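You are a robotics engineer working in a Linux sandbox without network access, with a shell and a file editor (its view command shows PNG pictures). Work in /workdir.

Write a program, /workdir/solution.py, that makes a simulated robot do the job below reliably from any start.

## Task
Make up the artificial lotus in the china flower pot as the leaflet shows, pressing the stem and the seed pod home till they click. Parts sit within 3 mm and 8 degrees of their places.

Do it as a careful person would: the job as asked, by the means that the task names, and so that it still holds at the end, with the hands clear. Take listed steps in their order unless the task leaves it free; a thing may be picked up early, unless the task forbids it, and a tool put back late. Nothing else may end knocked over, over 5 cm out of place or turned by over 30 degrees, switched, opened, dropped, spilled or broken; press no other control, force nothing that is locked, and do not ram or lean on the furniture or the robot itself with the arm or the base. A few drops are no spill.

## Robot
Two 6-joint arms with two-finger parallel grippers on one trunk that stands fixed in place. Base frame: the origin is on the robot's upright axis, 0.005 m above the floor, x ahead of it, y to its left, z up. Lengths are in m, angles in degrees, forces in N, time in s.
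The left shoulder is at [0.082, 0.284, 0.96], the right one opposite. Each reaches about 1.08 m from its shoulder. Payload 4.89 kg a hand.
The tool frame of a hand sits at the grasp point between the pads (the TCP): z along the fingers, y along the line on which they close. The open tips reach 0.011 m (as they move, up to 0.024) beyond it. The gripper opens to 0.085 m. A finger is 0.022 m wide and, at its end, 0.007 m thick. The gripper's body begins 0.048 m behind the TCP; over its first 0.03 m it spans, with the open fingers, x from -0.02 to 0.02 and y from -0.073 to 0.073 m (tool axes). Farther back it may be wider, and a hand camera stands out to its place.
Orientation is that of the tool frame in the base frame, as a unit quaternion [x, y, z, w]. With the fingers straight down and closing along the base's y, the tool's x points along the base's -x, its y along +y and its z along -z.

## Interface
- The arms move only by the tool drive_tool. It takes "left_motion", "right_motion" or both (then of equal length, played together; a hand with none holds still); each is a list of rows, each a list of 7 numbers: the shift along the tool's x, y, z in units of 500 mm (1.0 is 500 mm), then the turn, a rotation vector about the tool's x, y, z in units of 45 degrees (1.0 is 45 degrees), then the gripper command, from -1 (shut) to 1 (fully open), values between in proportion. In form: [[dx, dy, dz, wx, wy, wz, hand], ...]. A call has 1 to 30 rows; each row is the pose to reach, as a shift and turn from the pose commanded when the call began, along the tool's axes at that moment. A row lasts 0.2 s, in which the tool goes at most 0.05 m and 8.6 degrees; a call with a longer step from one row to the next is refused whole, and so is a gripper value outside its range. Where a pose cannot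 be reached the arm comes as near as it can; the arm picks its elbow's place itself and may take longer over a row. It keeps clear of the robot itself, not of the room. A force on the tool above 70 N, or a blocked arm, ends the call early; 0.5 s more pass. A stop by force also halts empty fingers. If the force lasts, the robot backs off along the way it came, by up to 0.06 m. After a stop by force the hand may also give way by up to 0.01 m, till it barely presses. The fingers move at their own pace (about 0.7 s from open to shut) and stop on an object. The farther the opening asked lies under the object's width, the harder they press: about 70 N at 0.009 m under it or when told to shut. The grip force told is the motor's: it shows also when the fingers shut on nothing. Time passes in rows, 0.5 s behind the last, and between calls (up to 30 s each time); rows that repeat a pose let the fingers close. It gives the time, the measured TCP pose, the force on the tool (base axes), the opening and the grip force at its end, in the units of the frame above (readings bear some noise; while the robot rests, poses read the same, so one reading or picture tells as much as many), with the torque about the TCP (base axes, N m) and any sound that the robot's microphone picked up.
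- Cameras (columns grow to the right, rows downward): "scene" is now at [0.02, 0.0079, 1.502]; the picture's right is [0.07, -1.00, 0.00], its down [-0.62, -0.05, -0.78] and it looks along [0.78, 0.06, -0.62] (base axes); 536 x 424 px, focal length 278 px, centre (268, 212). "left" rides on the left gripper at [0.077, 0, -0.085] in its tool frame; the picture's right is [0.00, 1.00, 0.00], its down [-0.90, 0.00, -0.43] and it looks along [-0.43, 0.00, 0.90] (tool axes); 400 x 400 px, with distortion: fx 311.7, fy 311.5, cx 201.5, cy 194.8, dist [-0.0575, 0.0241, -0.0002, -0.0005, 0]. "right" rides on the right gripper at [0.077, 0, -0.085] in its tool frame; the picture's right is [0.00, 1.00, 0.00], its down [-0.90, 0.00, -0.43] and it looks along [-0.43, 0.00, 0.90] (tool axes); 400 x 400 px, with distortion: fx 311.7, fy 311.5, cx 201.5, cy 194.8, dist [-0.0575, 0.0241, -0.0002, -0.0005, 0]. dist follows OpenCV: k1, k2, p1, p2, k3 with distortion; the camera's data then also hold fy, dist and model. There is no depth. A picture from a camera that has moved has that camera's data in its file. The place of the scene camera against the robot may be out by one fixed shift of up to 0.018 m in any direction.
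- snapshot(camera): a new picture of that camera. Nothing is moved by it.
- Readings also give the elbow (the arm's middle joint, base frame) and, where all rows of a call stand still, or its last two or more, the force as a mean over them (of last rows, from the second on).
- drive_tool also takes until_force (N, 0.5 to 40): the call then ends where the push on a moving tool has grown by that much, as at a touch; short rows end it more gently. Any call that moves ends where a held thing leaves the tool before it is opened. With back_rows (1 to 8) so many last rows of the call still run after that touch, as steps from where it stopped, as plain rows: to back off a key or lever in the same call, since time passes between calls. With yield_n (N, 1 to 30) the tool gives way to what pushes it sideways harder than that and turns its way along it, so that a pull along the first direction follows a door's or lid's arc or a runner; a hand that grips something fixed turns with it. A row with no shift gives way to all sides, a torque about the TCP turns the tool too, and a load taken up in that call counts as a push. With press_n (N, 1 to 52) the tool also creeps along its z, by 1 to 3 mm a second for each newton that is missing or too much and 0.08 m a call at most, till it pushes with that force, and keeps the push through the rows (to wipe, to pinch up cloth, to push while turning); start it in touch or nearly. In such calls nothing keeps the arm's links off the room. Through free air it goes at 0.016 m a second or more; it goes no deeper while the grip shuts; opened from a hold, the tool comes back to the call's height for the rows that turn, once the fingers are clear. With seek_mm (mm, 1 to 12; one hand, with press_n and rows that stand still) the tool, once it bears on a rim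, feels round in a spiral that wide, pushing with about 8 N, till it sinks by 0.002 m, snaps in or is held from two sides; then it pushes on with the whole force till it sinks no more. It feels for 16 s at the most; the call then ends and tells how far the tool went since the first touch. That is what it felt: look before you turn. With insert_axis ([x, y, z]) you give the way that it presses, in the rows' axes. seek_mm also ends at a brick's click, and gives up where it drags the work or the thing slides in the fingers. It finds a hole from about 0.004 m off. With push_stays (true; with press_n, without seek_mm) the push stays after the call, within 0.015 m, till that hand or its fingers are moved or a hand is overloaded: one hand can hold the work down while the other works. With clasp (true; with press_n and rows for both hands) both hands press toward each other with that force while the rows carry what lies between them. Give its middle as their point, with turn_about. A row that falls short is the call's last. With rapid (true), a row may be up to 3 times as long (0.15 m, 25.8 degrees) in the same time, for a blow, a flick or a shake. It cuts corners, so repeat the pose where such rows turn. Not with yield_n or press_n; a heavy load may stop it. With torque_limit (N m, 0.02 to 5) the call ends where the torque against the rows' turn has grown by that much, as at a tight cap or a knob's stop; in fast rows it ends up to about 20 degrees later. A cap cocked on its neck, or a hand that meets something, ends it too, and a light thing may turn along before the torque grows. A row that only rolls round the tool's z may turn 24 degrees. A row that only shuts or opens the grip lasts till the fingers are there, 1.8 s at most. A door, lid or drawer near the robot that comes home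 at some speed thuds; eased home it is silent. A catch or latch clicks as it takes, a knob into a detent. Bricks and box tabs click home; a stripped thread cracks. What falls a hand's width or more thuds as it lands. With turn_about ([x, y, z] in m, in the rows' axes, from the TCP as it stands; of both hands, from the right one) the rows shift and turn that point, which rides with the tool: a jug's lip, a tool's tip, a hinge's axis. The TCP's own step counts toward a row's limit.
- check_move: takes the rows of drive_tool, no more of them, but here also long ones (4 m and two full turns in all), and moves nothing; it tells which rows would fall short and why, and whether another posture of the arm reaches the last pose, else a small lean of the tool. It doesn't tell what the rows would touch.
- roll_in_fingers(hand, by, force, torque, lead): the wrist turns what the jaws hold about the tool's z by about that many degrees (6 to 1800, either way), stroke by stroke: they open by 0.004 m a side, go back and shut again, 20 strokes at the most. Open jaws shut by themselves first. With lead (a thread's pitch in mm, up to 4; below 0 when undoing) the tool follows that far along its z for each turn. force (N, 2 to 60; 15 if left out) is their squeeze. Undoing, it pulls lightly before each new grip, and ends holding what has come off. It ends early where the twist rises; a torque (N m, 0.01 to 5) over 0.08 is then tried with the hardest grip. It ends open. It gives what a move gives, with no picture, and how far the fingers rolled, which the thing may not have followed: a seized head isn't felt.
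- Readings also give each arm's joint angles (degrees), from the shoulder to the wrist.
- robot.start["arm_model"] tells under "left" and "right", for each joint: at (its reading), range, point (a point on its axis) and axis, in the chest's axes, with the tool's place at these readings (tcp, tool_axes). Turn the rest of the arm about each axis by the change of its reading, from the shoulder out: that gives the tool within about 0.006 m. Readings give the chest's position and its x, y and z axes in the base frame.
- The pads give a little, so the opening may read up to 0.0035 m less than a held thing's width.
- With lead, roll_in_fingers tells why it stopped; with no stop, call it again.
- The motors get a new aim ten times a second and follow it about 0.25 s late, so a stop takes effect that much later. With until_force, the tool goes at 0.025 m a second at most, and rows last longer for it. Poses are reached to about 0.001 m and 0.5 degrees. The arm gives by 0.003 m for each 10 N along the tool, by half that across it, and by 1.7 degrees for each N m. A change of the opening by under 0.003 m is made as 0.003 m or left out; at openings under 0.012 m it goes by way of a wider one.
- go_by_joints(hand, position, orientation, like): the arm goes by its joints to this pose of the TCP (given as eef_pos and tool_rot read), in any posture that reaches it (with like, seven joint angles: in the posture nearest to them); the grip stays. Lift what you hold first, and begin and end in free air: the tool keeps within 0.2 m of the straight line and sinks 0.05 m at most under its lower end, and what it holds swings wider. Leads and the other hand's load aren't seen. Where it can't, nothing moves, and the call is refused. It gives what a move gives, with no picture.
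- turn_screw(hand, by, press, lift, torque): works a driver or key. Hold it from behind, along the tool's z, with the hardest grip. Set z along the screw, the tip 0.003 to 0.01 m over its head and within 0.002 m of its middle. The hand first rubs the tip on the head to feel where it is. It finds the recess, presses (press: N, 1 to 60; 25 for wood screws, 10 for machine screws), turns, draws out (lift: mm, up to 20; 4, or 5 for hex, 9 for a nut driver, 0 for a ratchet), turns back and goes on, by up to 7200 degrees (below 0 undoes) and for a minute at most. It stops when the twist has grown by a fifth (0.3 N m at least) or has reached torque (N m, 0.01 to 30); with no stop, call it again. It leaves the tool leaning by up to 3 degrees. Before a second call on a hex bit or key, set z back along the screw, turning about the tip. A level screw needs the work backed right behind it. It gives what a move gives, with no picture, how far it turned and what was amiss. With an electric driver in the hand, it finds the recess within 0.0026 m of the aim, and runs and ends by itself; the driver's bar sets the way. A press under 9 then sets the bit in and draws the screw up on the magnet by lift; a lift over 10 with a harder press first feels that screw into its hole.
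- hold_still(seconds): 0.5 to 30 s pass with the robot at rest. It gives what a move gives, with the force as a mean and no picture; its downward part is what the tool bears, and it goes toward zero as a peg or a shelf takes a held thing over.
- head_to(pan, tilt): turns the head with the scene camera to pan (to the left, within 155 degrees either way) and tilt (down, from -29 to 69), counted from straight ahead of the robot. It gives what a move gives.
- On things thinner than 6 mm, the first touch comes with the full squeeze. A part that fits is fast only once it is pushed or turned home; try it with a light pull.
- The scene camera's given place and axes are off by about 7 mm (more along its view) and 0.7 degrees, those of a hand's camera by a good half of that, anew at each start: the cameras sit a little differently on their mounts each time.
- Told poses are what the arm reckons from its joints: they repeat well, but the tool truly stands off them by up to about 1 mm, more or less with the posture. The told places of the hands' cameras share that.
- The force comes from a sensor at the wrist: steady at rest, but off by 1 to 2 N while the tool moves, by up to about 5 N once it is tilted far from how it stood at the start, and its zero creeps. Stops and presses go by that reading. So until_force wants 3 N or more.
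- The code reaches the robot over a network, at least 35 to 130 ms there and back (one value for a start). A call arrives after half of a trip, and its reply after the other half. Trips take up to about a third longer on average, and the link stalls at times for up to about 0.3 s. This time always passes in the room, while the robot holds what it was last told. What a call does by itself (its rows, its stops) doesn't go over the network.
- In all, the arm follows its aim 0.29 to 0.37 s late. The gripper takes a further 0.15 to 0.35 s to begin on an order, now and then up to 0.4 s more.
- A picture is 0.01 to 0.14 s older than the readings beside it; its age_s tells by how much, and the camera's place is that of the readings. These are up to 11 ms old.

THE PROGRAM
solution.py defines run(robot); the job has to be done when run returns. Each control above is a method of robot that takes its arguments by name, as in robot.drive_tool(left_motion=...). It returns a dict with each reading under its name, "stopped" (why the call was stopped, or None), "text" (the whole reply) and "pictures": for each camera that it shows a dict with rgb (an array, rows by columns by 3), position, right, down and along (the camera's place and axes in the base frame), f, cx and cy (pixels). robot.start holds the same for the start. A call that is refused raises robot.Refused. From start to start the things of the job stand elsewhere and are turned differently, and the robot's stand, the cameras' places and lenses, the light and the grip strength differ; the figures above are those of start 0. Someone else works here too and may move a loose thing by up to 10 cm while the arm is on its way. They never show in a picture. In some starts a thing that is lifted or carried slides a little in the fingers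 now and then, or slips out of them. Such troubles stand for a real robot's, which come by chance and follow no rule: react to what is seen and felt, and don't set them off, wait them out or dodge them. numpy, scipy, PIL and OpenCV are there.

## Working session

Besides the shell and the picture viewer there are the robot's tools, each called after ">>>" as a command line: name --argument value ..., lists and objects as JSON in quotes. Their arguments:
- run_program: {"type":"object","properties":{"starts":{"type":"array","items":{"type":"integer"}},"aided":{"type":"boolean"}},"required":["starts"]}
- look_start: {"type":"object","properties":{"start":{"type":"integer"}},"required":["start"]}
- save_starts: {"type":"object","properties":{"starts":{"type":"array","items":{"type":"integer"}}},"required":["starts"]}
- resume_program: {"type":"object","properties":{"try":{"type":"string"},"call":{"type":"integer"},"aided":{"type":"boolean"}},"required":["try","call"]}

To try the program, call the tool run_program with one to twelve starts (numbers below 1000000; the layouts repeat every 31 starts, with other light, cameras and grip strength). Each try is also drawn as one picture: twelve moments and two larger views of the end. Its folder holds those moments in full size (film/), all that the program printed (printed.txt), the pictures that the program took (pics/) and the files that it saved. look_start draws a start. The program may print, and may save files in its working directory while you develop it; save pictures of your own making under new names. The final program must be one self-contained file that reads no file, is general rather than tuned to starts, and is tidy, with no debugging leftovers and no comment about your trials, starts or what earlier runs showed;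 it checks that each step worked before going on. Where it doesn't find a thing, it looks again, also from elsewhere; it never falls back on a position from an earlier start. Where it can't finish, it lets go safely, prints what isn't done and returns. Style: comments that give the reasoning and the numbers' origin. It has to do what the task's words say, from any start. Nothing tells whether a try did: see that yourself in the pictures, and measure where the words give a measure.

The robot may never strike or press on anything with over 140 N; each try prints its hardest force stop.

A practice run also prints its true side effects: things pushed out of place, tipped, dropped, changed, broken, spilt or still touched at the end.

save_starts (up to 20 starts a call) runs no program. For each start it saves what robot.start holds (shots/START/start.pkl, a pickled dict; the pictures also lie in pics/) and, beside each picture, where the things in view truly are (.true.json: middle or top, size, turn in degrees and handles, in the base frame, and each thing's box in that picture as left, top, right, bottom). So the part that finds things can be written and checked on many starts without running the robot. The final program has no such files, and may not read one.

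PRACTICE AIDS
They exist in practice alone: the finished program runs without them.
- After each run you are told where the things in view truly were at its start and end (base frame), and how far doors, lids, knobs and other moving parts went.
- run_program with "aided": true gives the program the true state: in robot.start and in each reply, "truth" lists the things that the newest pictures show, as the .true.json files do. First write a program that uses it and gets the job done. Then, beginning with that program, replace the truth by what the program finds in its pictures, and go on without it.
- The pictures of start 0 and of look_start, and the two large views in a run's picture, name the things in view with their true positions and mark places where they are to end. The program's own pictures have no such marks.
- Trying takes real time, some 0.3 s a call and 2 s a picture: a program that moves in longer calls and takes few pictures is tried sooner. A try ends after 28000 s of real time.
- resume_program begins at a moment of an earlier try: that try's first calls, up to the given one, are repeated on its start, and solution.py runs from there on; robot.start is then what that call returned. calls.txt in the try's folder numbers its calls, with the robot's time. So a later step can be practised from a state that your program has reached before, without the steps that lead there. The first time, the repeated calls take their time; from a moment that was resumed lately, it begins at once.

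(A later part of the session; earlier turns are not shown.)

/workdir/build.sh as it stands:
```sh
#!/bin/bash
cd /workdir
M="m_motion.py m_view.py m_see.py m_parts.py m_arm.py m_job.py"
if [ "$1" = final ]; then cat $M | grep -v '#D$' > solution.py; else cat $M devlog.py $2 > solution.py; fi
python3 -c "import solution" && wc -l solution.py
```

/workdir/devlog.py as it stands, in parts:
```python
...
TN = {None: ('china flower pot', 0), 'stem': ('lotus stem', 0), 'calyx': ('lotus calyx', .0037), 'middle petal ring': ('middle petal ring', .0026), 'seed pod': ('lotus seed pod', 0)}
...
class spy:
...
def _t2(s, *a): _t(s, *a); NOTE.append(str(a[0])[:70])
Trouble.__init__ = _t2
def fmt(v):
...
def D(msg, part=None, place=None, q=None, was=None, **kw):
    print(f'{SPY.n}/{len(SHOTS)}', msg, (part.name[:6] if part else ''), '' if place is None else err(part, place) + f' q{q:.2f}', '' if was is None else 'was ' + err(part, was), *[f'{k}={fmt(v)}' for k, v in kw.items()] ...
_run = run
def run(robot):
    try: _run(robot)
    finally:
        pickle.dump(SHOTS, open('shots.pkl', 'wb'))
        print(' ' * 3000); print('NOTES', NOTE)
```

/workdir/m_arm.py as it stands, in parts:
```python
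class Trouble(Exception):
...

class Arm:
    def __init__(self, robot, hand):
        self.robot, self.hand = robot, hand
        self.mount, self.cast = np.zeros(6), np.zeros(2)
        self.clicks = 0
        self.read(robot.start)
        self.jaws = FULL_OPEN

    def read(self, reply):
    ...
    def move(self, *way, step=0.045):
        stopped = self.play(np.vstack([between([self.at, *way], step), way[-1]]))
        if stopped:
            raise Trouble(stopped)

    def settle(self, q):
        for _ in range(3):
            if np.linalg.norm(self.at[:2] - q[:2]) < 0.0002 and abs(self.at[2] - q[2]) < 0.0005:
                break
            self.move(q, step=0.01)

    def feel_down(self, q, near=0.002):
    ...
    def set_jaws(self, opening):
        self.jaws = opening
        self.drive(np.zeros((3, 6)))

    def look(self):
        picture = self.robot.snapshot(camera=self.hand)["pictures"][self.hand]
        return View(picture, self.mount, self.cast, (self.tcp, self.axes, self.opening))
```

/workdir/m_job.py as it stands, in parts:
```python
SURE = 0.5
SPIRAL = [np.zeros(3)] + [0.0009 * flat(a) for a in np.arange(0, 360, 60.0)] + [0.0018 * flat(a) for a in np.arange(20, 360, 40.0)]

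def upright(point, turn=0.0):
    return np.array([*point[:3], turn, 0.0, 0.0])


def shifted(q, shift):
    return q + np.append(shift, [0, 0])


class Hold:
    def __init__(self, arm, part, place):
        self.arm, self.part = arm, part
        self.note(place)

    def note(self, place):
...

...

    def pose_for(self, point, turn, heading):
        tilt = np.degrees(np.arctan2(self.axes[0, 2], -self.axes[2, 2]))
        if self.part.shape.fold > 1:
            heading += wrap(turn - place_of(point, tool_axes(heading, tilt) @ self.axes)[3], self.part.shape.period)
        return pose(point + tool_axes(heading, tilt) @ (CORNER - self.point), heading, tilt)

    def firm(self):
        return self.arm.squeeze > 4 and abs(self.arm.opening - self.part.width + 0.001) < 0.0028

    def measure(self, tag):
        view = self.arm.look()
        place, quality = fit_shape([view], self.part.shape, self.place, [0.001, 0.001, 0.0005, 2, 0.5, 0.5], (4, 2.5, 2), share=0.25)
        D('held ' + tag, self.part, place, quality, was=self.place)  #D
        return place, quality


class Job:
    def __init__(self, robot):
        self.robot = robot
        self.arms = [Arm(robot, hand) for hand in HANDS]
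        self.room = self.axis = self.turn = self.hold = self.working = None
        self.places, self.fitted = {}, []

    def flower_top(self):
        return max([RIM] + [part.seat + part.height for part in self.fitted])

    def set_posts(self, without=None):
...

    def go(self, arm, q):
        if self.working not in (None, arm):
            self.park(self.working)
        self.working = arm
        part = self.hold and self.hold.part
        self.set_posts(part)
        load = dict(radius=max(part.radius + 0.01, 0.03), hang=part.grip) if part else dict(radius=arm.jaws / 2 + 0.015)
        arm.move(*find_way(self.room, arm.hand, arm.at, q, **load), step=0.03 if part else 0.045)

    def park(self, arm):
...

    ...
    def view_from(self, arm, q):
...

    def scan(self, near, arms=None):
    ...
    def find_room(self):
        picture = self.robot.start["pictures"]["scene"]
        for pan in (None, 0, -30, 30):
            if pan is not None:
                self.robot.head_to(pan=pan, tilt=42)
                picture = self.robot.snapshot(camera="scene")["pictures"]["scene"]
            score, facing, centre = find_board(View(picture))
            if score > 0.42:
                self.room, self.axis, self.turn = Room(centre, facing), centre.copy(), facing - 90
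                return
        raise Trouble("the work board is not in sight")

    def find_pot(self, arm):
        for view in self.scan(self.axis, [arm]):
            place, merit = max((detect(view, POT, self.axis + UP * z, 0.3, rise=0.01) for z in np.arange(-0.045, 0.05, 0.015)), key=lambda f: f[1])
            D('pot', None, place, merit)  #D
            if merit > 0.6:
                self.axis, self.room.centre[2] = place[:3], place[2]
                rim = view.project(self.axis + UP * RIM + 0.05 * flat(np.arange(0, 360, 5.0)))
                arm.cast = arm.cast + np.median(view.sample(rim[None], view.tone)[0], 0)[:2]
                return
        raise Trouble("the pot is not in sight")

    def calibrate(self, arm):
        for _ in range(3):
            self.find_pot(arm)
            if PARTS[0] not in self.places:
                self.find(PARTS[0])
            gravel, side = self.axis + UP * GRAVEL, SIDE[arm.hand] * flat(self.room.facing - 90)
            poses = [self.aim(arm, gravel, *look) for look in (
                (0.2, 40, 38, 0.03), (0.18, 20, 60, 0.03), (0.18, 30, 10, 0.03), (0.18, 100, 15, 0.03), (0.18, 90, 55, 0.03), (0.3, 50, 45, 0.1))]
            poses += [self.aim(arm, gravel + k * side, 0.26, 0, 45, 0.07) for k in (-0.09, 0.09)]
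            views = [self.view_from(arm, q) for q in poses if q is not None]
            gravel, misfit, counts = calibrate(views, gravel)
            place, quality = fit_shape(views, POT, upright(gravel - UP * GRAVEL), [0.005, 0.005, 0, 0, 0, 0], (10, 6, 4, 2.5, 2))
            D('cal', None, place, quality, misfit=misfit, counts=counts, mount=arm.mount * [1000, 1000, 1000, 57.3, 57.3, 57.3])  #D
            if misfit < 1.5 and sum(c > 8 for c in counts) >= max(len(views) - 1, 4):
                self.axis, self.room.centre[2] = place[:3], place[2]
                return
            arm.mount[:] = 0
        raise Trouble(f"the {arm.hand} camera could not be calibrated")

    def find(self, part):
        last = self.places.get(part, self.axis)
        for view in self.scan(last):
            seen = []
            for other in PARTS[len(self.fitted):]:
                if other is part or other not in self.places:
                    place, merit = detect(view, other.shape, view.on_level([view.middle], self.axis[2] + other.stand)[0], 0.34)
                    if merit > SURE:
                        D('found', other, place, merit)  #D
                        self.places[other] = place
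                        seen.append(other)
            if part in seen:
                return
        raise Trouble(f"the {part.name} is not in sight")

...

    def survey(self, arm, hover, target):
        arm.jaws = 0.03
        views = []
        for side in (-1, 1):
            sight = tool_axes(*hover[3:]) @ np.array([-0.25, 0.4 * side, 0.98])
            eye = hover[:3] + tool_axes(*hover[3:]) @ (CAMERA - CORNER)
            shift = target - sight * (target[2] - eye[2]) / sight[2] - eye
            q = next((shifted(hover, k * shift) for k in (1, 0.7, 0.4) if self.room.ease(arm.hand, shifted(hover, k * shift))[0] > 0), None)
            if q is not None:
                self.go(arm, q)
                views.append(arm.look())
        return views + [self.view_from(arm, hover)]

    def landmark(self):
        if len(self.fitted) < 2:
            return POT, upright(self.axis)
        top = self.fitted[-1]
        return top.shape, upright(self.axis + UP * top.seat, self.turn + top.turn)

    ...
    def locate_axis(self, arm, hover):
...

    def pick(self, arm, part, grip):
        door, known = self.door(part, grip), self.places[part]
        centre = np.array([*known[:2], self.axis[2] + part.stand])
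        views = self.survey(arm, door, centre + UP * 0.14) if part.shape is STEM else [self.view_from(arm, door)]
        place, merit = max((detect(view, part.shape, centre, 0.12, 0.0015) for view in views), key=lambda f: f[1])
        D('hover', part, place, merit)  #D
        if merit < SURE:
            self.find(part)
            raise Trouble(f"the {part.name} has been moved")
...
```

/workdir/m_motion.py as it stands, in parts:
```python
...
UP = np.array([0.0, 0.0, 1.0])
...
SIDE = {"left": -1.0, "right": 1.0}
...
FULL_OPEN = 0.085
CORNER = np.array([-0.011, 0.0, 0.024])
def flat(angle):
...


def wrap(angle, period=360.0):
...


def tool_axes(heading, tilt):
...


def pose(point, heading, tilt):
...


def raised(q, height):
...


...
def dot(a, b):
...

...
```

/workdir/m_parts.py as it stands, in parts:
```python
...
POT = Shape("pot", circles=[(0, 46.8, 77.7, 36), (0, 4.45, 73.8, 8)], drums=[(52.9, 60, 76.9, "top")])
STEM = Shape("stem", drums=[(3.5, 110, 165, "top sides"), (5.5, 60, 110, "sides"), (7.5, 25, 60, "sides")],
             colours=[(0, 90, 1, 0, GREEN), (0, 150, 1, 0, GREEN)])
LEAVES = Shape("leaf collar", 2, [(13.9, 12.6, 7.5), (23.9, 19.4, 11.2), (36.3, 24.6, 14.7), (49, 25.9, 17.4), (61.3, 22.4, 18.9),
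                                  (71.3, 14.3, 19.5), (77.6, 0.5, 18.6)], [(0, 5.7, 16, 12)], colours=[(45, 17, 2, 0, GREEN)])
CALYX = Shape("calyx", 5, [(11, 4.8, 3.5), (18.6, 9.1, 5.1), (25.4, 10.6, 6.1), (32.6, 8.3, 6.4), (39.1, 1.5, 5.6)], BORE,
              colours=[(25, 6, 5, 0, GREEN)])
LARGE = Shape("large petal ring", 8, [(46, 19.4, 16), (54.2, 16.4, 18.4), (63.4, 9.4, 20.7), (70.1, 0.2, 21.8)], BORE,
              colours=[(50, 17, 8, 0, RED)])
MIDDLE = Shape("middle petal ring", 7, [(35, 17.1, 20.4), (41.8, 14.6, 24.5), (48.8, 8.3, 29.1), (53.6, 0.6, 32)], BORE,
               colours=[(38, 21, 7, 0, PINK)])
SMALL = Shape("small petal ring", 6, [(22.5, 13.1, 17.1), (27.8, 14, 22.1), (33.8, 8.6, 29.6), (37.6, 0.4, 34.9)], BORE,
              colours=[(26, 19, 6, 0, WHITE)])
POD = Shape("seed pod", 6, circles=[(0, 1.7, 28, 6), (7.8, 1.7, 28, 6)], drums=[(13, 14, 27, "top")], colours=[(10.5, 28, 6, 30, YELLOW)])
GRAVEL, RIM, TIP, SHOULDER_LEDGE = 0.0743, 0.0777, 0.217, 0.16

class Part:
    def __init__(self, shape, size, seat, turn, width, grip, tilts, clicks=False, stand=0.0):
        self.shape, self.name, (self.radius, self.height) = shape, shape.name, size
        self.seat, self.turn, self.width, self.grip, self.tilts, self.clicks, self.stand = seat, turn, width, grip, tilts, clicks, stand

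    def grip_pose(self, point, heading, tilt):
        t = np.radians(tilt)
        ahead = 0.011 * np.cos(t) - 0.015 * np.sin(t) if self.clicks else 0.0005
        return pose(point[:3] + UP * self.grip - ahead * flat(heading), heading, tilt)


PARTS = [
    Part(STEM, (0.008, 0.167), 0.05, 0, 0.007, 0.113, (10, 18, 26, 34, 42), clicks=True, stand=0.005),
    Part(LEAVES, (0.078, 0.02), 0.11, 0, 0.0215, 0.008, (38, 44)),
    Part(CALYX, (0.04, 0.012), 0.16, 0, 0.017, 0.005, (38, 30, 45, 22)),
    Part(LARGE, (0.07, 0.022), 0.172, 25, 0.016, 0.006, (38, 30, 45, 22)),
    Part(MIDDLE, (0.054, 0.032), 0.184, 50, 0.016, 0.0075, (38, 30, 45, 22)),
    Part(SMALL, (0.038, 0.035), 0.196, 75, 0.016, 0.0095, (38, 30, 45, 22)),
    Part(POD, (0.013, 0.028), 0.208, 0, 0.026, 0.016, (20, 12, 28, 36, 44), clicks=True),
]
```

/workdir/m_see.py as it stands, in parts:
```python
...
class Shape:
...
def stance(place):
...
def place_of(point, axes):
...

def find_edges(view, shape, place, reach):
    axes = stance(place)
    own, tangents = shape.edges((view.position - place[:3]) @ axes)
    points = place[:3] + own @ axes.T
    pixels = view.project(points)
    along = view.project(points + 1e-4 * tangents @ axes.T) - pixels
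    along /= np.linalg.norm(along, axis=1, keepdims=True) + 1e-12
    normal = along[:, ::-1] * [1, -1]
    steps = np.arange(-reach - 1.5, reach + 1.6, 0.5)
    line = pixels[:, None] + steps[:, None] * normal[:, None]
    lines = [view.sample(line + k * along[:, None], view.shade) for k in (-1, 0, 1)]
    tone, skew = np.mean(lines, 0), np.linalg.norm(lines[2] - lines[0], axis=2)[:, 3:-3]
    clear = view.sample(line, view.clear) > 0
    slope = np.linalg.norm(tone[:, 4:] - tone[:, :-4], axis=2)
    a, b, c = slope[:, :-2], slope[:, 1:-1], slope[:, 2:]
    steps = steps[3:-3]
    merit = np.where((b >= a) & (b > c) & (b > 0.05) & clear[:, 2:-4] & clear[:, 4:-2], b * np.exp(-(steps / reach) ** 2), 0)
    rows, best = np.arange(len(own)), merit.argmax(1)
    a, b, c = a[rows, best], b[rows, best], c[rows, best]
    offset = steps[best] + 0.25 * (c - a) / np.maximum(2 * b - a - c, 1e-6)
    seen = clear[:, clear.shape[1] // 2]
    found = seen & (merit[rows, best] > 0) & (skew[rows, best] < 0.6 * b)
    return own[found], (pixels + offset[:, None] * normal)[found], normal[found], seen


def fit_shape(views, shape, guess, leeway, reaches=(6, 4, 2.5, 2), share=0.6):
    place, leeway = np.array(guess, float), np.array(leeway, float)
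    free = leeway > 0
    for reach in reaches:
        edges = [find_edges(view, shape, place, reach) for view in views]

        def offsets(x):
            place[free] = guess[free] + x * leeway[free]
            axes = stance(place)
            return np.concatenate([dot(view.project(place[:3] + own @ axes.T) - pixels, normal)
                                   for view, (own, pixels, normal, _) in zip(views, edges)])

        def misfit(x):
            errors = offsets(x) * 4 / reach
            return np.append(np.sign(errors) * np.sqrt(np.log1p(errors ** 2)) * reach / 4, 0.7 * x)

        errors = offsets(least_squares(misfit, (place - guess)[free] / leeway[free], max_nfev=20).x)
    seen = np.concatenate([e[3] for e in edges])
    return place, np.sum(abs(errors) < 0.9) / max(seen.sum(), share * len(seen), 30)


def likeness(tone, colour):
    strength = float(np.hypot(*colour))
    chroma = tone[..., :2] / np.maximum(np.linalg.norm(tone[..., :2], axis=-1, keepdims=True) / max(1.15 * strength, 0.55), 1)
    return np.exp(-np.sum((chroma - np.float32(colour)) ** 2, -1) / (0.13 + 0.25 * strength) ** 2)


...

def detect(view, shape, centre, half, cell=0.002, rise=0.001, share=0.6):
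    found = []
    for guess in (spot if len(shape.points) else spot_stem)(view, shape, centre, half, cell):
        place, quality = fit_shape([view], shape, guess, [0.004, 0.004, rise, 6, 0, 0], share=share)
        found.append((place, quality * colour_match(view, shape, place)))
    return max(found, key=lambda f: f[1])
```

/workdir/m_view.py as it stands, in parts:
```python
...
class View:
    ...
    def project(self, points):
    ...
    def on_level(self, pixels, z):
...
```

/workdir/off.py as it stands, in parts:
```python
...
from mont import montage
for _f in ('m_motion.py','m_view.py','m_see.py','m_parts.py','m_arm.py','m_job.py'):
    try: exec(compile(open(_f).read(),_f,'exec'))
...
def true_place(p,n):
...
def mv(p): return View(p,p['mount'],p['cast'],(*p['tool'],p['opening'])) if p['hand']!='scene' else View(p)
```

```bash
cd /workdir
cat > ex6.py <<'EOF'
def tp(n,off=0):
    t=TRUTH[n]; return np.array([*(np.array([*t['centre'][:2],t['foot_top_z'][0]])-off*flat(t['yaw'])),t['yaw'],0,0])
def work(self):
    self.find_room(); self.axis=tp('china flower pot')[:3]; self.room.centre[2]=self.axis[2]
    for arm in self.arms: self.park(arm)
    a=self.arms[1]
    for n,part,off in (('large petal ring',PARTS[3],0),('middle petal ring',PARTS[4],.0026)):
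        pl=tp(n,off); out=[]
        for tilt in (38,):
          for k in range(6):
            hd=pl[3]+135+k*part.shape.period/6*(0.5 if part.shape.fold%2 else 1); g=part.grip_pose(pl,hd,tilt); a.jaws=0.021
            (self.go(a,raised(g,.04)) if not out else 0); a.move(raised(g,.009),step=.01); a.settle(raised(g,.009)); a.feel_down(raised(g,-.001)); z1=a.at[2]-pl[2]
            a.set_jaws(.0172); a.feel_down(raised(g,-.003)); out.append((round(wrap(hd+90-pl[3],part.shape.period)),round(z1*1000,1),round((a.at[2]-pl[2])*1000,1),a.opening)); a.set_jaws(.021); a.move(raised(g,.009),step=.01)
        print(n,[tuple(map(float,o)) for o in out]); a.move(raised(g,.05))
    n='small petal ring'; pl=tp(n)
    for d in (0,30):
        hd=pl[3]+150+d; g=pose(pl[:3]+UP*.035,hd,38); g[:3]+=tool_axes(hd,38)@np.array([-.008,0,.019]); a.jaws=.085
        self.go(a,raised(g,.04)); a.look(); a.move(raised(g,.02)); a.settle(raised(g,.02)); print('touch',a.feel_down(raised(g,.005)),a.at[2]-g[2])
        for o in np.arange(.079,.05,-.0035):
            a.set_jaws(o); print(round(o,4),a.opening,a.squeeze,a.force)
            if a.squeeze>20: break
        a.look(); print(TRUTH[n]); a.move(raised(g,.03),step=.006); a.look(); print(TRUTH[n],a.opening)
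        a.move(raised(g,.012)); a.settle(raised(g,.012)); a.feel_down(g); a.set_jaws(.085); a.move(raised(g,.04))
Job.work=work
EOF
./build.sh dev ex6.py
```

```text
1014 solution.py
```

>>> run_program --starts '[22]' --aided true

```text
start 22: the program ran to its end; ended at 229 s after 164 calls; force stops 0; side effects: none; picture: runs/013_start22/film.png
truly, at the start (base frame, m): china flower pot middle [0.75, -0.013, 0.774], turned -97.0 degrees; leaf collar middle [0.728, 0.261, 0.747], turned -89.0 degrees; lotus calyx middle [0.867, 0.079, 0.743], turned -97.0 degrees; large petal ring middle [0.783, -0.279, 0.748], turned -97.0 degrees; middle petal ring middle [0.677, -0.158, 0.753], turned -97.0 degrees; small petal ring middle [0.846, -0.136, 0.754], turned -97.0 degrees; lotus stem middle [0.866, 0.194, 0.825], turned -97.0 degrees; lotus seed pod middle [0.706, 0.123, 0.751], turned -97.0 degrees; dark grey work board middle [0.77, -0.016, 0.747], turned -97.0 degrees
truly, at the end (base frame, m): china flower pot middle [0.75, -0.013, 0.774], turned -97.0 degrees; leaf collar middle [0.728, 0.261, 0.747], turned -89.0 degrees; lotus calyx middle [0.867, 0.079, 0.743], turned -97.0 degrees; large petal ring middle [0.783, -0.281, 0.748], turned -97.0 degrees; middle petal ring middle [0.676, -0.159, 0.753], turned -96.0 degrees; small petal ring middle [0.846, -0.136, 0.754], turned -97.0 degrees; lotus stem middle [0.866, 0.194, 0.825], turned -97.0 degrees; lotus seed pod middle [0.706, 0.123, 0.751], turned -97.0 degrees; dark grey work board middle [0.77, -0.016, 0.747], turned -97.0 degrees; lotus leaflet middle [1.058, -0.055, 0.861], turned -97.0 degrees; teal pyjama shorts middle [0.856, 0.05, 0.628], its own corners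 (two of the hem, then the upper outer ends) [[0.66, 0.395, 0.632], [0.58, -0.234, 0.632], [1.071, -0.177, 0.632], [1.12, 0.213, 0.637]], the middle of its top edge [1.096, 0.02, 0.628], 100% lying open; pressing board middle [0.858, 0.05, 0.622], turned -97.0 degrees
                                                                                                                                                                                                                                                                                                                                                                                                                                                                                                                                                                                                                                                                                                                                                                                                                                                                                                                                                                                                                                                                                                                                                                                                                                                                                                                                                                                                                                                                                                                                                                                                                                                                                                                                                                                                                                                                                                                                                                                                                                                                                                                                                                                                                   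                                                                                                                                                                                                                                                                                                                                                                       
NOTES []
```

```bash
cd /workdir && grep -v '^\s*$' runs/013_start22/printed.txt | cut -c1-260; python3 mont.py runs/013_start22 '[1,2,4,5]' 4 0.85
```

```text
large petal ring [(0.0, 5.9, 5.1, 0.0156), (8.0, 5.5, 5.0, 0.0168), (15.0, 5.6, 5.0, 0.016), (-22.0, 5.4, 5.0, 0.016), (-15.0, 5.6, 5.1, 0.016), (-8.0, 6.0, 5.3, 0.016)]
middle petal ring [(19.0, 7.9, 6.3, 0.0156), (24.0, 7.8, 6.4, 0.0156), (-24.0, 7.4, 6.5, 0.016), (-19.0, 7.6, 6.6, 0.016), (-15.0, 7.5, 6.5, 0.016), (-11.0, 7.7, 6.6, 0.016)]
touch False -0.00031045425524289794
0.079 0.0792 0.0 [ 1.   1.4 -0.4]
0.0755 0.0752 0.1 [ 1.3  1.5 -0.4]
0.072 0.0744 16.8 [ 0.8  1.5 -0.4]
0.0685 0.0744 33.2 [0.9 1.  0. ]
{'name': 'small petal ring', 'centre': [0.846, -0.136, 0.754], 'size': [0.075, 0.066, 0.034], 'yaw': -97.0, 'tilt': 0, 'foot_top_z': [0.737, 0.772], 'n': 1}
{'name': 'small petal ring', 'centre': [0.847, -0.135, 0.784], 'size': [0.075, 0.066, 0.034], 'yaw': -97.0, 'tilt': 0, 'foot_top_z': [0.766, 0.801], 'n': 2} 0.0744
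touch False 0.0005147476605655843
0.079 0.0792 0.1 [ 0.9  1.1 -0.2]
0.0755 0.0752 0.0 [ 1.1  1.  -0.3]
0.072 0.0724 0.0 [ 0.9  1.  -0.4]
0.0685 0.0684 0.0 [ 0.8  0.8 -0.4]
0.065 0.0652 0.0 [ 0.8  0.8 -0.3]
0.0615 0.0612 0.0 [ 1.2  0.9 -0.4]
0.058 0.0576 1.2 [3.3 1.4 1. ]
0.0545 0.0548 2.2 [4.6 1.5 2.1]
0.051 0.0516 4.0 [7.8 2.3 3.8]
{'name': 'small petal ring', 'centre': [0.843, -0.136, 0.755], 'size': [0.075, 0.066, 0.034], 'yaw': -97.0, 'tilt': 6, 'foot_top_z': [0.734, 0.775], 'n': 4}
{'name': 'small petal ring', 'centre': [0.846, -0.136, 0.754], 'size': [0.075, 0.066, 0.034], 'yaw': -97.0, 'tilt': 0, 'foot_top_z': [0.737, 0.771], 'n': 5} 0.0508
NOTES []
6
```

View /workdir/v/a.png

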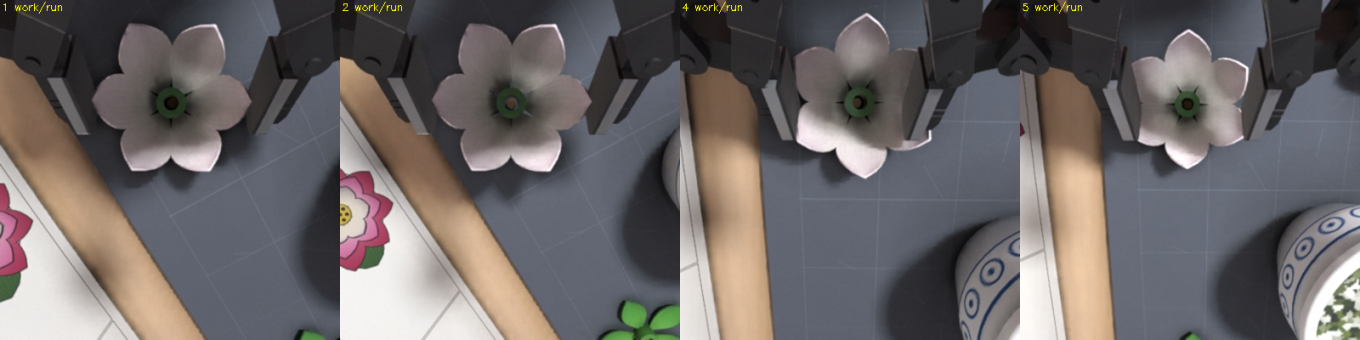

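```bash
cd /workdir
python3 - <<'EOF'
s=open('m_see.py').read()
a=s.index("def fit_shape("); b=s.index("def likeness(")
s=s[:a]+'''def fit_shape(views, shape, guess, leeway, reaches=(6, 4, 2.5, 2), share=0.6, pivot=0.0, heading=0.0, tries=0):
    leeway, frame, guess_axes = np.array(leeway, float), stance([0, 0, 0, heading, 0, 0]), stance(guess)
    lever = guess_axes[:, 2] * pivot

    def moved(x):
        change = x * leeway
        turn = cv2.Rodrigues(frame @ np.radians(change[[4, 5, 3]]))[0]
        return guess[:3] + frame @ change[:3] + lever - turn @ lever, turn @ guess_axes

    def offsets(x, edges):
        point, axes = moved(x)
        return np.concatenate([dot(view.project(point + own @ axes.T) - pixels, normal) for view, (own, pixels, normal, _) in zip(views, edges)])

    def misfit(x, edges, scale):
        errors = offsets(x, edges) / scale
        return np.append(np.sign(errors) * np.sqrt(np.log1p(errors ** 2)) * scale, 0.7 * x)

    def refine(x):
        for reach in reaches:
            edges = [find_edges(view, shape, *moved(x), reach) for view in views]
            x = least_squares(misfit, x, args=(edges, reach / 4), max_nfev=20).x
        seen = np.concatenate([e[3] for e in edges])
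        return place_of(*moved(x)), np.sum(abs(offsets(x, edges)) < 0.9) / max(seen.sum(), share * len(seen), 30) - 0.002 * x @ x

    def promise(x):
        return np.sum(np.exp(-(offsets(x, [find_edges(view, shape, *moved(x), 8) for view in views]) / 5) ** 2))

    starts = sorted(np.random.default_rng(0).normal(size=(tries, 6)) * (leeway > 0), key=promise)[-5:]
    return max((refine(x) for x in [np.zeros(6)] + starts), key=lambda f: f[1])


'''+s[b:]
s=s.replace('''def find_edges(view, shape, place, reach):
    axes = stance(place)
    own, tangents = shape.edges((view.position - place[:3]) @ axes)
    points = place[:3] + own @ axes.T''','''def find_edges(view, shape, point, axes, reach):
    own, tangents = shape.edges((view.position - point) @ axes)
    points = point + own @ axes.T''')
open('m_see.py','w').write(s)

s=open('m_parts.py').read()
s=s.replace('(7.5, 25, 60, "sides")]','(7.5, 25, 60, "foot sides")]')
s=s.replace('LEAVES = Shape','STEM_ENDS = Shape("stem", drums=[(3.5, 150, 165, "top sides"), (7.5, 25, 40, "foot sides")])\nLEAVES = Shape')
a=s.index("class Part:")
s=s[:a]+'''class Part:
    def __init__(self, shape, size, seat, turn, width, contact, pad, tilts, square=None, clicks=False, stand=0.0):
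        self.shape, self.name, (self.radius, self.height) = shape, shape.name, size
        self.seat, self.turn, self.width, self.contact, self.pad = seat, turn, width, contact, np.array([pad[0], 0, pad[1]])
        self.tilts, self.square, self.clicks, self.stand = tilts, square, clicks, stand
        self.hang = self.grip_pose(np.zeros(6), 0.0, tilts[0])[2]

    def grip_pose(self, place, heading, tilt):
        if self.square is not None:
            heading -= wrap(heading - place[3] - self.square, self.shape.period)
        return pose(place[:3] + stance(place)[:, 2] * self.contact + tool_axes(heading, tilt) @ (CORNER - self.pad), heading, tilt)


PAD_CORNER, TILTS = (-0.0105, 0.024), (38, 30, 45, 22)
PARTS = [
    Part(STEM, (0.008, 0.167), 0.05, 0, 0.007, 0.133, (0, 0.008), (10, 18, 26, 34, 42), clicks=True, stand=0.005),
    Part(LEAVES, (0.078, 0.02), 0.11, 0, 0.0212, 0.004, PAD_CORNER, (38, 44), square=0),
    Part(CALYX, (0.04, 0.012), 0.16, 0, 0.0165, 0.005, PAD_CORNER, TILTS),
    Part(LARGE, (0.07, 0.022), 0.172, 25, 0.016, 0.0055, PAD_CORNER, TILTS),
    Part(MIDDLE, (0.054, 0.032), 0.184, 50, 0.016, 0.007, PAD_CORNER, TILTS),
    Part(SMALL, (0.038, 0.035), 0.196, 75, 0.075, 0.035, (-0.002, 0.004), TILTS, square=30),
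    Part(POD, (0.013, 0.028), 0.208, 0, 0.026, 0.024, (-0.002, 0.014), (12, 20, 28, 36, 44), clicks=True),
]
'''
open('m_parts.py','w').write(s)

s=open('m_job.py').read()
a=s.index("    def firm(self):"); b=s.index("class Job:")
s=s[:a]+'''    def firm(self):
        return self.arm.squeeze > 4 and -0.004 < self.arm.opening - self.part.width < 0.002

    def measure(self):
        arm, part = self.arm, self.part
        if not self.firm():
            raise Trouble(f"the {part.name} has slipped out")
        common = dict(views=[arm.look()], shape=STEM_ENDS if part.shape is STEM else part.shape, guess=self.place, share=0.25,
                      pivot=part.contact, heading=arm.at[3])
        turns = part.shape.fold > 1
        still, calm = fit_shape(leeway=[0.0004, 0.0004, 0.0002, turns, 0.15, 0.15], reaches=(3, 2), **common)
        slid, quality = fit_shape(leeway=[0.002, 0.0004, 0.003, 5 * turns, 0.3, 2.5], tries=300, **common)
        D('held', part, slid, quality, was=self.place, calm=calm)  #D
        if quality > max(calm + 0.08, SURE):
            self.note(slid)
        elif calm > SURE:
            self.note(still)


'''+s[b:]
s=s.replace("hang=part.grip","hang=part.hang")
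s=s.replace("max(part.radius + 0.01, 0.03)","max(part.radius, part.width / 2 + 0.015) + 0.01")
s=s.replace('''        self.room = self.axis = self.turn = self.hold = self.working = None
        self.places, self.fitted = {}, []
''','''        self.room = self.axis = self.turn = self.hold = self.working = None
        self.places, self.fitted, self.handled, self.clicked = {}, [], {}, set()
''')
a=s.index("    def find(self, part):"); b=s.index("    def survey(")
s=s[:a]+'''    def goal(self, part):
        return upright(self.axis + UP * part.seat, self.turn + part.turn)

    def threaded(self, part):
        return part in self.handled and np.linalg.norm(self.places[part][:2] - self.axis[:2]) < 0.005

    def sits_right(self, part):
        error = self.places[part] - self.goal(part)
        if part.clicks:
            return self.threaded(part) and part in self.clicked
        return self.threaded(part) and abs(error[2]) < 0.005 and abs(wrap(error[3], part.shape.period)) < 4

    def find_on_stem(self, part):
        arm, seated = self.handled[part]
        views = self.survey(arm, self.hover(seated, part, empty=True), self.axis + UP * (TIP - 0.01))
        levels = [0, SHOULDER_LEDGE - part.seat] if part.shape is LEAVES else [0]
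        shape = Shape("stem", drums=[(3.5, 135, 165, "top sides")]) if part.shape is STEM else part.shape
        place, quality = max((fit_shape(views, shape, self.goal(part) + [0, 0, z, 0, 0, 0], [0.001, 0.001, 0.001, 15, 0, 0], tries=30)
                              for z in levels), key=lambda f: f[1])
        D('CHECK', part, place, quality, off=(place - self.goal(part))[:3] * 1000, turn=wrap(place[3] - self.goal(part)[3], part.shape.period))  #D
        if quality > 0.4 or part in self.clicked:
            self.places[part] = place
        return part in self.places

    def find(self, part, near):
        self.places.pop(part, None)
        for view in self.scan(near):
            for other in PARTS[len(self.fitted):]:
                if other not in self.places:
                    levels = (0, -0.009, 0.012, 0.025) if other in self.handled else (0,)
                    centres = [view.on_level([view.middle], self.axis[2] + other.stand + z)[0] for z in levels]
                    place, merit = max((detect(view, other.shape, centre, 0.34, lean=6 * (other in self.handled)) for centre in centres), key=lambda f: f[1])
                    if merit > SURE:
                        D('found', other, place, merit)  #D
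                        self.places[other] = place
            if part in self.places:
                return
        raise Stuck(f"the {part.name} is nowhere to be seen standing upright")

    def door(self, part, grip):
        if self.threaded(part):
            return self.hover(grip, part, empty=True)
        out = (grip[:3] - self.axis) * [1, 1, 0]
        need = max([0.054] + [p.radius for p in self.fitted]) + max(part.radius, 0.045) + 0.012 - np.linalg.norm(out)
        return shifted(grip, out / np.linalg.norm(out) * max(need, 0) + UP * (part.height - part.hang + 0.035))

    def hover(self, q, part, empty=False):
        top = max(self.flower_top(), part.seat + part.height) + 0.01 if empty else self.flower_top() + part.hang
        return pose([*q[:2], self.axis[2] + top + 0.02], *q[3:])

    def plan(self, part):
        self.set_posts(part)
        place, goal, period = self.places[part], self.goal(part), part.shape.period
        least = wrap(goal[3] - place[3], period)
        swings = [0, -20, 20, -40, 40] if part.shape.fold == 1 else [least, least - period, least + period]
        options = []
        for arm in self.arms:
            choices = []
            for turn in np.arange(-60, 200, 5.0):
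                for tilt in part.tilts:
                    grip = part.grip_pose(place, self.room.facing + SIDE[arm.hand] * turn, tilt)
                    for swing in swings[:1] if self.threaded(part) else swings:
                        seated = part.grip_pose(goal, grip[3] + swing, tilt)
                        choices.append([grip, seated, self.door(part, grip), self.hover(seated, part)])
            eases = self.room.ease(arm.hand, np.concatenate(choices)).reshape(-1, 4).min(1)
            for ease, (grip, seated, _, _) in zip(eases, choices):
                cost = (-300 * min(ease, 0.5) + 0.2 * abs(SIDE[arm.hand] * (grip[3] - self.room.facing) - 55) + abs(grip[4] - part.tilts[0])
                        + 0.4 * abs(seated[3] - grip[3]) + 30 * SIDE[arm.hand] * place[1])
                options.append((cost, ease, arm, grip, seated))
        _, ease, arm, grip, seated = min(options, key=lambda option: option[0])
        D('plan ' + part.name, hand=arm.hand, ease=ease, turn=SIDE[arm.hand] * (grip[3] - self.room.facing), tilt=grip[4], swing=seated[3] - grip[3])  #D
        if ease < -0.15:
            raise Stuck(f"the {part.name} is out of reach")
        return arm, grip, seated

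'''+s[b:]
s=s.replace("self.find(PARTS[0])","self.find(PARTS[0], self.axis)")
s=s.replace('raise Trouble("the work board','raise Stuck("the work board').replace('raise Trouble("the pot is not','raise Stuck("the pot is not').replace('raise Trouble(f"the {arm.hand} camera','raise Stuck(f"the {arm.hand} camera')
s=s.replace('''        top = self.fitted[-1]
        return top.shape, upright(self.axis + UP * top.seat, self.turn + top.turn)''','''        return self.fitted[-1].shape, self.goal(self.fitted[-1])''')
a=s.index("    def pick(self")
s=s[:a]+'''    def scene(self):
        return View(self.robot.snapshot(camera="scene")["pictures"]["scene"])

    def pot_moved(self, before):
        middle, cell = self.axis + UP * 0.05, 0.003
        scores = cv2.matchTemplate(self.scene().plan(middle, 0.18, cell), before.plan(middle, 0.06, cell), cv2.TM_CCOEFF_NORMED)
        D('scene', best=scores.max(), here=scores[len(scores) // 2, len(scores) // 2])  #D
        return scores.max() > scores[len(scores) // 2, len(scores) // 2] + 0.1

    def pick(self, arm, part, grip):
        door, known = self.door(part, grip), self.places[part]
        rise, lean = (0.004, 6) if part in self.handled else (0.0005, 0)
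        if part.shape is STEM or part in self.handled:
            views = self.survey(arm, door, known[:3] + UP * 0.8 * part.height)
        else:
            views = [self.view_from(arm, door)]
        place, merit = max((detect(view, part.shape, known[:3], 0.12, 0.0015, lean=lean) for view in views), key=lambda f: f[1])
        D('hover', part, place, merit)  #D
        if merit < SURE:
            self.find(part, known)
            raise Trouble(f"the {part.name} has been moved")
        place[2] = known[2]
        self.places[part] = place = fit_shape(views, part.shape, place, [0.003, 0.003, rise, 4, lean, lean])[0]
        if np.linalg.norm(place[:2] - known[:2]) > 0.02 or (part.shape.fold > 1 and abs(wrap(place[3] - known[3], part.shape.period)) > 8):
            raise Trouble(f"the {part.name} has been moved")
        arm.jaws = min(part.width + (0.006 if part.shape in HUBS else 0.014), FULL_OPEN)
        grip = part.grip_pose(place, *grip[3:])
        if part.shape is not STEM:
            arm.move(raised(grip, 0.035), raised(grip, 0.022), step=0.006)
            place, quality = fit_shape([arm.look()], part.shape, place, [0.002, 0.002, 0.0005, 3, 0, 0], share=0.25)
            D('close', part, place, quality)  #D
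            if quality < 0.4:
                arm.move(door)
                raise Trouble(f"the {part.name} has been moved")
            grip = part.grip_pose(place, *grip[3:])
        above = raised(grip, 0.01 if part.shape in HUBS else 0.02)
        arm.move(above, step=0.012)
        arm.settle(above)
        if part.shape in HUBS:
            arm.feel_down(raised(grip, 0.001))
            arm.set_jaws(part.width + 0.002)
            arm.feel_down(raised(grip, -0.001))
        else:
            arm.feel_down(raised(grip, 0.005))
        arm.set_jaws(0 if part.shape is STEM else part.width - (0.008 if part.clicks else 0.0055))
        hold = Hold(arm, part, place)
        D('grip', part, place, 0, o=arm.opening * 1000, sq=arm.squeeze, off=(arm.at - grip)[:3] * 1000)  #D
        if not hold.firm() or arm.at[2] > grip[2] + 0.0045:
            arm.set_jaws(min(part.width + 0.008, FULL_OPEN))
            arm.move(raised(arm.at, 0.02), door)
            raise Trouble(f"the jaws missed the {part.name}")
        hold.point[1] = 0
        self.hold, self.places[part] = hold, place

    def carry(self, goal, heading):
        hold = self.hold
        hover = self.hover(hold.pose_for(goal, heading), hold.part)
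        back = (hold.arm.at - hover)[:3] * [1, 1, 0]
        gate = shifted(hover, back * min(0.13 / np.linalg.norm(back), 1))
        if self.room.ease(hold.arm.hand, gate)[0] > 0:
            self.go(hold.arm, gate)
        hold.measure()
        self.go(hold.arm, self.hover(hold.pose_for(goal, heading), hold.part))

    def lower(self, goal, ledges):
        hold = self.hold
        arm, part = hold.arm, hold.part
        shifts = iter(SPIRAL)
        shift = next(shifts)
        for _ in range(len(SPIRAL) - 1):
            hold.measure()
            seated = shifted(hold.pose_for(goal, arm.at[3]), shift)
            height = arm.at[2] - seated[2]
            for stop in [z + 0.004 - goal[2] for z in ledges if z + 0.004 - goal[2] < height] or [height]:
                if arm.at[2] - seated[2] - stop > 0.035 and arm.feel_down(raised(seated, stop + 0.005), 0):
                    break
                arm.move(raised(seated, stop), step=0.008)
                arm.settle(raised(seated, stop))
            else:
                if not arm.feel_down(raised(seated, -0.004), 0.008):
                    raise Trouble(f"the {part.name} met no seat")
            height = arm.at[2] - seated[2]
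            D('down', h=height * 1000)  #D
            if not hold.firm():
                raise Trouble(f"the {part.name} has slipped out")
            if height < (0.0055 if part.shape is POD else 0.009):
                return
            shift = next(shifts)
            arm.move(raised(arm.at, 0.003))
        raise Trouble(f"the {part.name} will not go on")

    def press(self):
        arm, part = self.hold.arm, self.hold.part
        zero, start = arm.force, arm.at[2]
        for _ in range(30):
            load = arm.force - zero
            if arm.clicks > self.hold.clicks or load[2] > 56 or arm.at[2] < start - 0.012:
                break
            arm.move(shifted(arm.at, load * [0.0002, 0.0002, 0] - UP * 0.0035), step=0.001)
        D('pressed', clicks=arm.clicks - self.hold.clicks, h=(arm.at[2] - start) * 1000, f=arm.force - zero)  #D
        for _ in range(5):
            if (arm.force - zero)[2] > 4:
                arm.move(shifted(arm.at, (arm.force - zero) * [0.0002, 0.0002, 0.00045]), step=0.004)
        if arm.clicks > self.hold.clicks:
            self.clicked.add(part)

    def let_go(self):
        arm, part = self.hold.arm, self.hold.part
        self.hold = None
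        self.places.pop(part)
        arm.set_jaws(min(part.width + (0.005 if part.shape in HUBS else 0.01), FULL_OPEN))
        arm.move(raised(arm.at, max(self.hover(arm.at, part, empty=True)[2] - arm.at[2], 0)), step=0.012)

    def put_back(self):
        arm, part = self.hold.arm, self.hold.part
        home = upright(self.places[part], self.places[part][3])
        if not self.threaded(part):
            arm.move(raised(arm.at, max(self.hover(arm.at, part)[2] - arm.at[2], 0)), step=0.006)
            self.go(arm, self.door(part, self.hold.pose_for(home, self.hold.heading)))
            self.lower(home, [home[2] + (0.027 if part.shape is STEM else 0.012)])

    def fit(self, part):
        arm, grip, seated = self.plan(part)
        if self.threaded(part):
            self.pick(arm, part, grip)
            arm.move(raised(arm.at, 0.002))
        else:
            self.locate_axis(arm, self.hover(seated, part))
            before = self.scene()
            self.pick(arm, part, grip)
            self.handled[part] = arm, seated
            arm.move(raised(arm.at, 0.03 if part.shape is STEM else 0.015), self.door(part, arm.at), step=0.008)
            self.carry(self.goal(part), seated[3])
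            if self.pot_moved(before):
                raise Trouble("the pot has been moved")
        ledges = [GRAVEL] if part.shape is STEM else [TIP, SHOULDER_LEDGE] if part.shape is LEAVES else [TIP]
        self.lower(self.goal(part), self.axis[2] + np.array(ledges))
        if part.clicks:
            self.press()
        self.let_go()

    def free_hand(self):
        if self.hold and self.hold.firm():
            try:
                self.put_back()
            except Trouble as trouble:
                print(f"While putting it back: {trouble}.")
        if self.hold:
            self.let_go()

    def add(self, part):
        for _ in range(10):
            try:
                if part not in self.places:
                    near = self.working.at
                    if not (part in self.handled and self.find_on_stem(part)):
                        self.find(part, near)
                if self.sits_right(part):
                    self.fitted.append(part)
                    del self.places[part]
                    return
                self.fit(part)
            except Trouble as trouble:
                print(f"Trying again: {trouble}.")
                self.free_hand()
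        raise Stuck(f"the {part.name} could not be fitted")

    def work(self):
        self.find_room()
        for arm in self.arms:
            self.park(arm)
        for arm in self.arms:
            self.calibrate(arm)
        for part, place in self.places.items():
            place[2] = self.axis[2] + part.stand
        for part in PARTS:
            self.add(part)


def run(robot):
    robot = spy(robot)  #D
    job = Job(robot)
    try:
        job.work()
    except (Stuck, Trouble) as reason:
        print(f"Stopped: {reason}. Not fitted: {', '.join(part.name for part in PARTS if part not in job.fitted)}.")
    if job.working:
        job.park(job.working)
'''
s=s.replace('''    def pose_for(self, point, turn, heading):
''','''    def pose_for(self, goal, heading):
        point, turn = goal[:3], goal[3]
''')
s=s.replace('''        self.arm, self.part = arm, part
        self.note(place)''','''        self.arm, self.part = arm, part
        self.clicks, self.heading = arm.clicks, arm.at[3]
        self.note(place)''')
s=s.replace("SPIRAL = [np.zeros(3)] + [0.0009 * flat(a) for a in np.arange(0, 360, 60.0)] + [0.0018 * flat(a) for a in np.arange(20, 360, 40.0)]",
"HUBS = (CALYX, LARGE, MIDDLE)\nSPIRAL = [np.zeros(3)] + [0.001 * flat(a) for a in np.arange(0, 360, 72.0)] + [0.002 * flat(a) for a in np.arange(30, 360, 60.0)]")
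open('m_job.py','w').write(s)

s=open('m_arm.py').read()
s=s.replace("class Arm:","class Stuck(Exception):\n    pass\n\n\nclass Arm:")
open('m_arm.py','w').write(s)
s=open('m_see.py').read()
s=s.replace("rise=0.001, share=0.6):","rise=0.001, lean=0):").replace("[0.004, 0.004, rise, 6, 0, 0], share=share)","[0.004, 0.004, rise + 0.0005 * lean, 6, lean, lean])")
open('m_see.py','w').write(s)
s=open('devlog.py').read()
s=s.replace("Trouble.__init__ = _t2","Trouble.__init__ = _t2; Stuck.__init__ = _t2")
s=s.replace("        print(' ' * 3000)","""        try: print('END', *[f"{p.name[:5]}:{e}" for p in PARTS for e in [enderr(p)]])
        except Exception as e: pass
        print(' ' * 3000)""")
s=s.replace("_run = run\n","""def enderr(part):
    n, off = TN.get(part.name, (part.name, 0)); t, pot = TRUTH[n], TRUTH['china flower pot']
    p = np.array([*t['centre'][:2], t['foot_top_z'][0]]) - off * flat(t['yaw']) - [*pot['centre'][:2], pot['foot_top_z'][0] + part.seat]
    return f"{np.linalg.norm(p) * 1000:.1f}/{wrap(t['yaw'] - pot['yaw'] - part.turn, part.shape.period):.0f}"
_run = run
""")
open('devlog.py','w').write(s)
EOF
cat > t16.py <<'EOF'
from off import *
import time
ORDER=['lotus stem','leaf collar','lotus calyx','large petal ring','middle petal ring','small petal ring','lotus seed pod']
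rng=np.random.default_rng(1); R={n:[] for n in ORDER}
for d in ('012_start5','012_start6','012_start9','011_start2'):
    S=load(d)
    for i,p in enumerate(S):
        if not p['name'].startswith('measure'): continue
        tcp,ax=p['tool']; c=tcp+ax@CORNER
        k=min(range(7),key=lambda k:np.linalg.norm(true_place(p,ORDER[k])[:3]+UP*PARTS[k].hang-c) if ORDER[k] in p['truth'] else 9); n=ORDER[k]; t=true_place(p,n); part=PARTS[k]
        h=np.degrees(np.arctan2(ax[1,0],ax[0,0])); v=mv(p); sh=STEM_ENDS if k==0 else part.shape; out=[]
        for j in range(3):
            rot=cv2.Rodrigues(np.radians(flat(h+90)*rng.uniform(-5,5)+UP*rng.uniform(-7,7)))[0]; g=place_of(t[:3]+UP*part.contact-rot@(UP*part.contact)+flat(h)*rng.uniform(-.003,.003)+UP*rng.uniform(0,.005),rot@stance(t)); t0=time.time()
            pl,q=fit_shape([v],sh,g,[0.002, 0.0004, 0.003, 5*(k>0), 0.3, 2.5],share=.25,pivot=part.contact,heading=h,tries=300)
            out.append(f"{np.linalg.norm((pl-t)[:2])*1000:.1f}/{(pl-t)[2]*1000:.0f}/{abs(wrap(pl[3]-t[3],part.shape.period))*(k>0):.0f}/{np.hypot(*pl[4:]):.0f}/{q*100:.0f}")
        R[n].append(' '.join(out))
for n in ORDER: print(n,'(xy/z/turn/lean/q)\n  lift',' | '.join(R[n][::2]),'\n  over',' | '.join(R[n][1::2]))
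print(time.time()-t0)
EOF
python3 t16.py
```

```text
lotus stem (xy/z/turn/lean/q)
  lift 1.7/1/0/0/79 1.6/2/0/1/77 1.5/2/0/1/76 | 0.5/1/0/1/86 0.7/1/0/1/86 0.4/2/0/1/85 | 1.3/1/0/2/80 0.8/-1/0/0/80 0.6/1/0/0/80 | 1.8/1/0/0/89 1.9/1/0/0/90 1.8/3/0/1/86 
  over 1.9/0/0/0/73 1.8/-1/0/0/72 5.1/4/0/3/60 | 10.6/3/0/4/43 13.2/2/0/4/40 10.1/5/0/5/43 | 12.0/-0/0/4/52 2.8/-0/0/1/49 10.3/1/0/4/59 | 1.2/2/0/0/34 4.3/0/0/2/37 7.8/1/0/3/39
leaf collar (xy/z/turn/lean/q)
  lift 0.1/1/1/2/91 0.6/-2/1/2/94 0.1/1/1/1/91 | 0.8/-1/0/0/99 0.8/-1/0/0/99 0.7/-1/0/0/100 | 0.3/2/0/1/84 0.3/2/0/1/91 0.4/-1/1/1/99 | 0.5/-0/0/0/100 0.8/1/0/1/99 0.9/2/0/1/96 
  over 0.1/-3/0/2/78 0.4/0/0/2/88 0.6/1/0/3/88 | 0.4/-1/0/0/91 0.3/0/0/1/87 0.5/-1/0/0/94 | 0.6/-3/0/2/99 0.6/-3/0/2/98 0.5/-2/0/2/98 | 1.5/4/0/3/85 1.4/3/0/2/88 1.1/0/0/0/84
lotus calyx (xy/z/turn/lean/q)
  lift 1.0/-1/1/0/90 1.0/-1/1/0/91 1.1/-1/1/1/91 | 0.6/-1/0/0/92 0.5/-1/0/0/92 0.5/-1/0/0/93 | 0.8/-1/0/1/92 0.8/-1/0/1/92 0.8/-1/0/1/92 | 0.6/1/1/1/87 0.6/0/1/1/87 0.6/1/1/1/87 
  over 1.0/-1/1/1/72 1.0/0/1/1/67 1.0/0/1/1/69 | 0.9/-1/0/2/79 0.9/-1/0/1/81 0.8/-1/0/1/83 | 0.3/-1/0/0/89 0.3/-1/0/0/84 0.2/-1/0/0/87 | 1.0/0/0/0/84 1.0/0/0/0/84 1.0/0/0/0/84
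large petal ring (xy/z/turn/lean/q)
  lift 0.4/-0/0/0/92 0.4/-0/0/0/91 0.4/-0/0/0/92 | 0.8/-0/0/0/89 0.8/-0/0/0/90 0.8/-0/0/0/90 | 0.3/-2/0/1/90 0.2/-2/0/1/88 0.2/-2/0/0/89 | 0.9/-1/0/0/84 0.9/-1/0/0/84 0.9/-1/0/0/83 
  over 0.4/-1/0/0/90 0.5/-1/0/0/94 0.5/-1/0/0/93 | 0.9/-1/0/1/88 0.9/-1/0/1/92 0.9/-1/0/1/89 | 0.5/-3/0/1/91 0.6/-3/0/1/91 0.5/-3/0/1/91 | 0.4/-0/0/0/91 0.5/-1/0/0/93 0.4/-0/0/0/93
middle petal ring (xy/z/turn/lean/q)
  lift 0.3/-2/0/1/83 0.3/-2/0/1/82 0.4/-2/0/1/83 | 0.6/-1/0/1/81 0.5/-1/0/1/84 0.2/-1/0/0/88 | 0.5/-1/0/1/82 0.8/-0/0/1/80 0.4/-1/0/0/83 | 0.5/-0/1/0/83 0.5/-1/1/0/84 0.3/-0/1/0/85 
  over 0.6/-1/0/1/87 1.0/-1/1/2/88 1.0/-1/1/1/88 | 0.2/-2/0/1/87 0.5/-2/0/2/90 0.7/-2/0/3/92 | 0.5/-0/0/1/85 0.6/-0/0/1/85 0.2/-1/0/0/90 | 0.3/-1/0/0/83 0.4/-1/0/0/85 0.2/-1/0/0/84
small petal ring (xy/z/turn/lean/q)
  lift 0.9/-0/0/0/68 0.8/-0/0/0/68 0.7/-0/0/0/71 | 0.7/-1/0/1/71 0.0/-1/0/1/66 0.1/-1/0/1/67 | 1.0/-2/0/1/79 1.1/-2/0/1/78 1.0/-2/0/0/76 | 0.5/0/0/0/85 0.5/0/0/0/87 0.5/0/0/0/87 
  over 0.2/-1/0/0/76 0.2/-1/0/0/79 0.4/-1/0/1/79 | 0.5/-0/0/0/73 0.5/-0/0/0/73 0.6/-0/0/1/74 | 0.9/-2/0/0/73 0.9/-1/0/0/73 0.9/-2/0/0/73 | 0.2/-1/1/0/76 0.3/-1/1/1/79 0.2/-1/1/0/81
lotus seed pod (xy/z/turn/lean/q)
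  lift 0.7/1/0/2/83 0.9/1/0/3/85 1.6/1/0/4/87 | 0.8/0/0/2/87 0.2/-1/0/1/99 2.3/0/1/5/97 | 1.3/-2/0/2/89 1.2/-0/0/3/84 1.7/0/0/3/84 | 1.1/-1/0/1/73 1.7/-0/0/5/85 1.3/-1/0/5/85 
  over 2.0/1/0/6/95 1.6/1/0/5/93 1.0/1/0/3/91 | 2.5/1/1/4/82 3.5/2/1/6/82 1.0/1/1/1/68 | 2.9/1/0/5/88 1.0/-2/0/1/88 1.8/-1/0/3/86 | 1.3/1/1/1/85 2.3/0/1/1/84 2.8/1/1/3/79
0.33110594749450684
```

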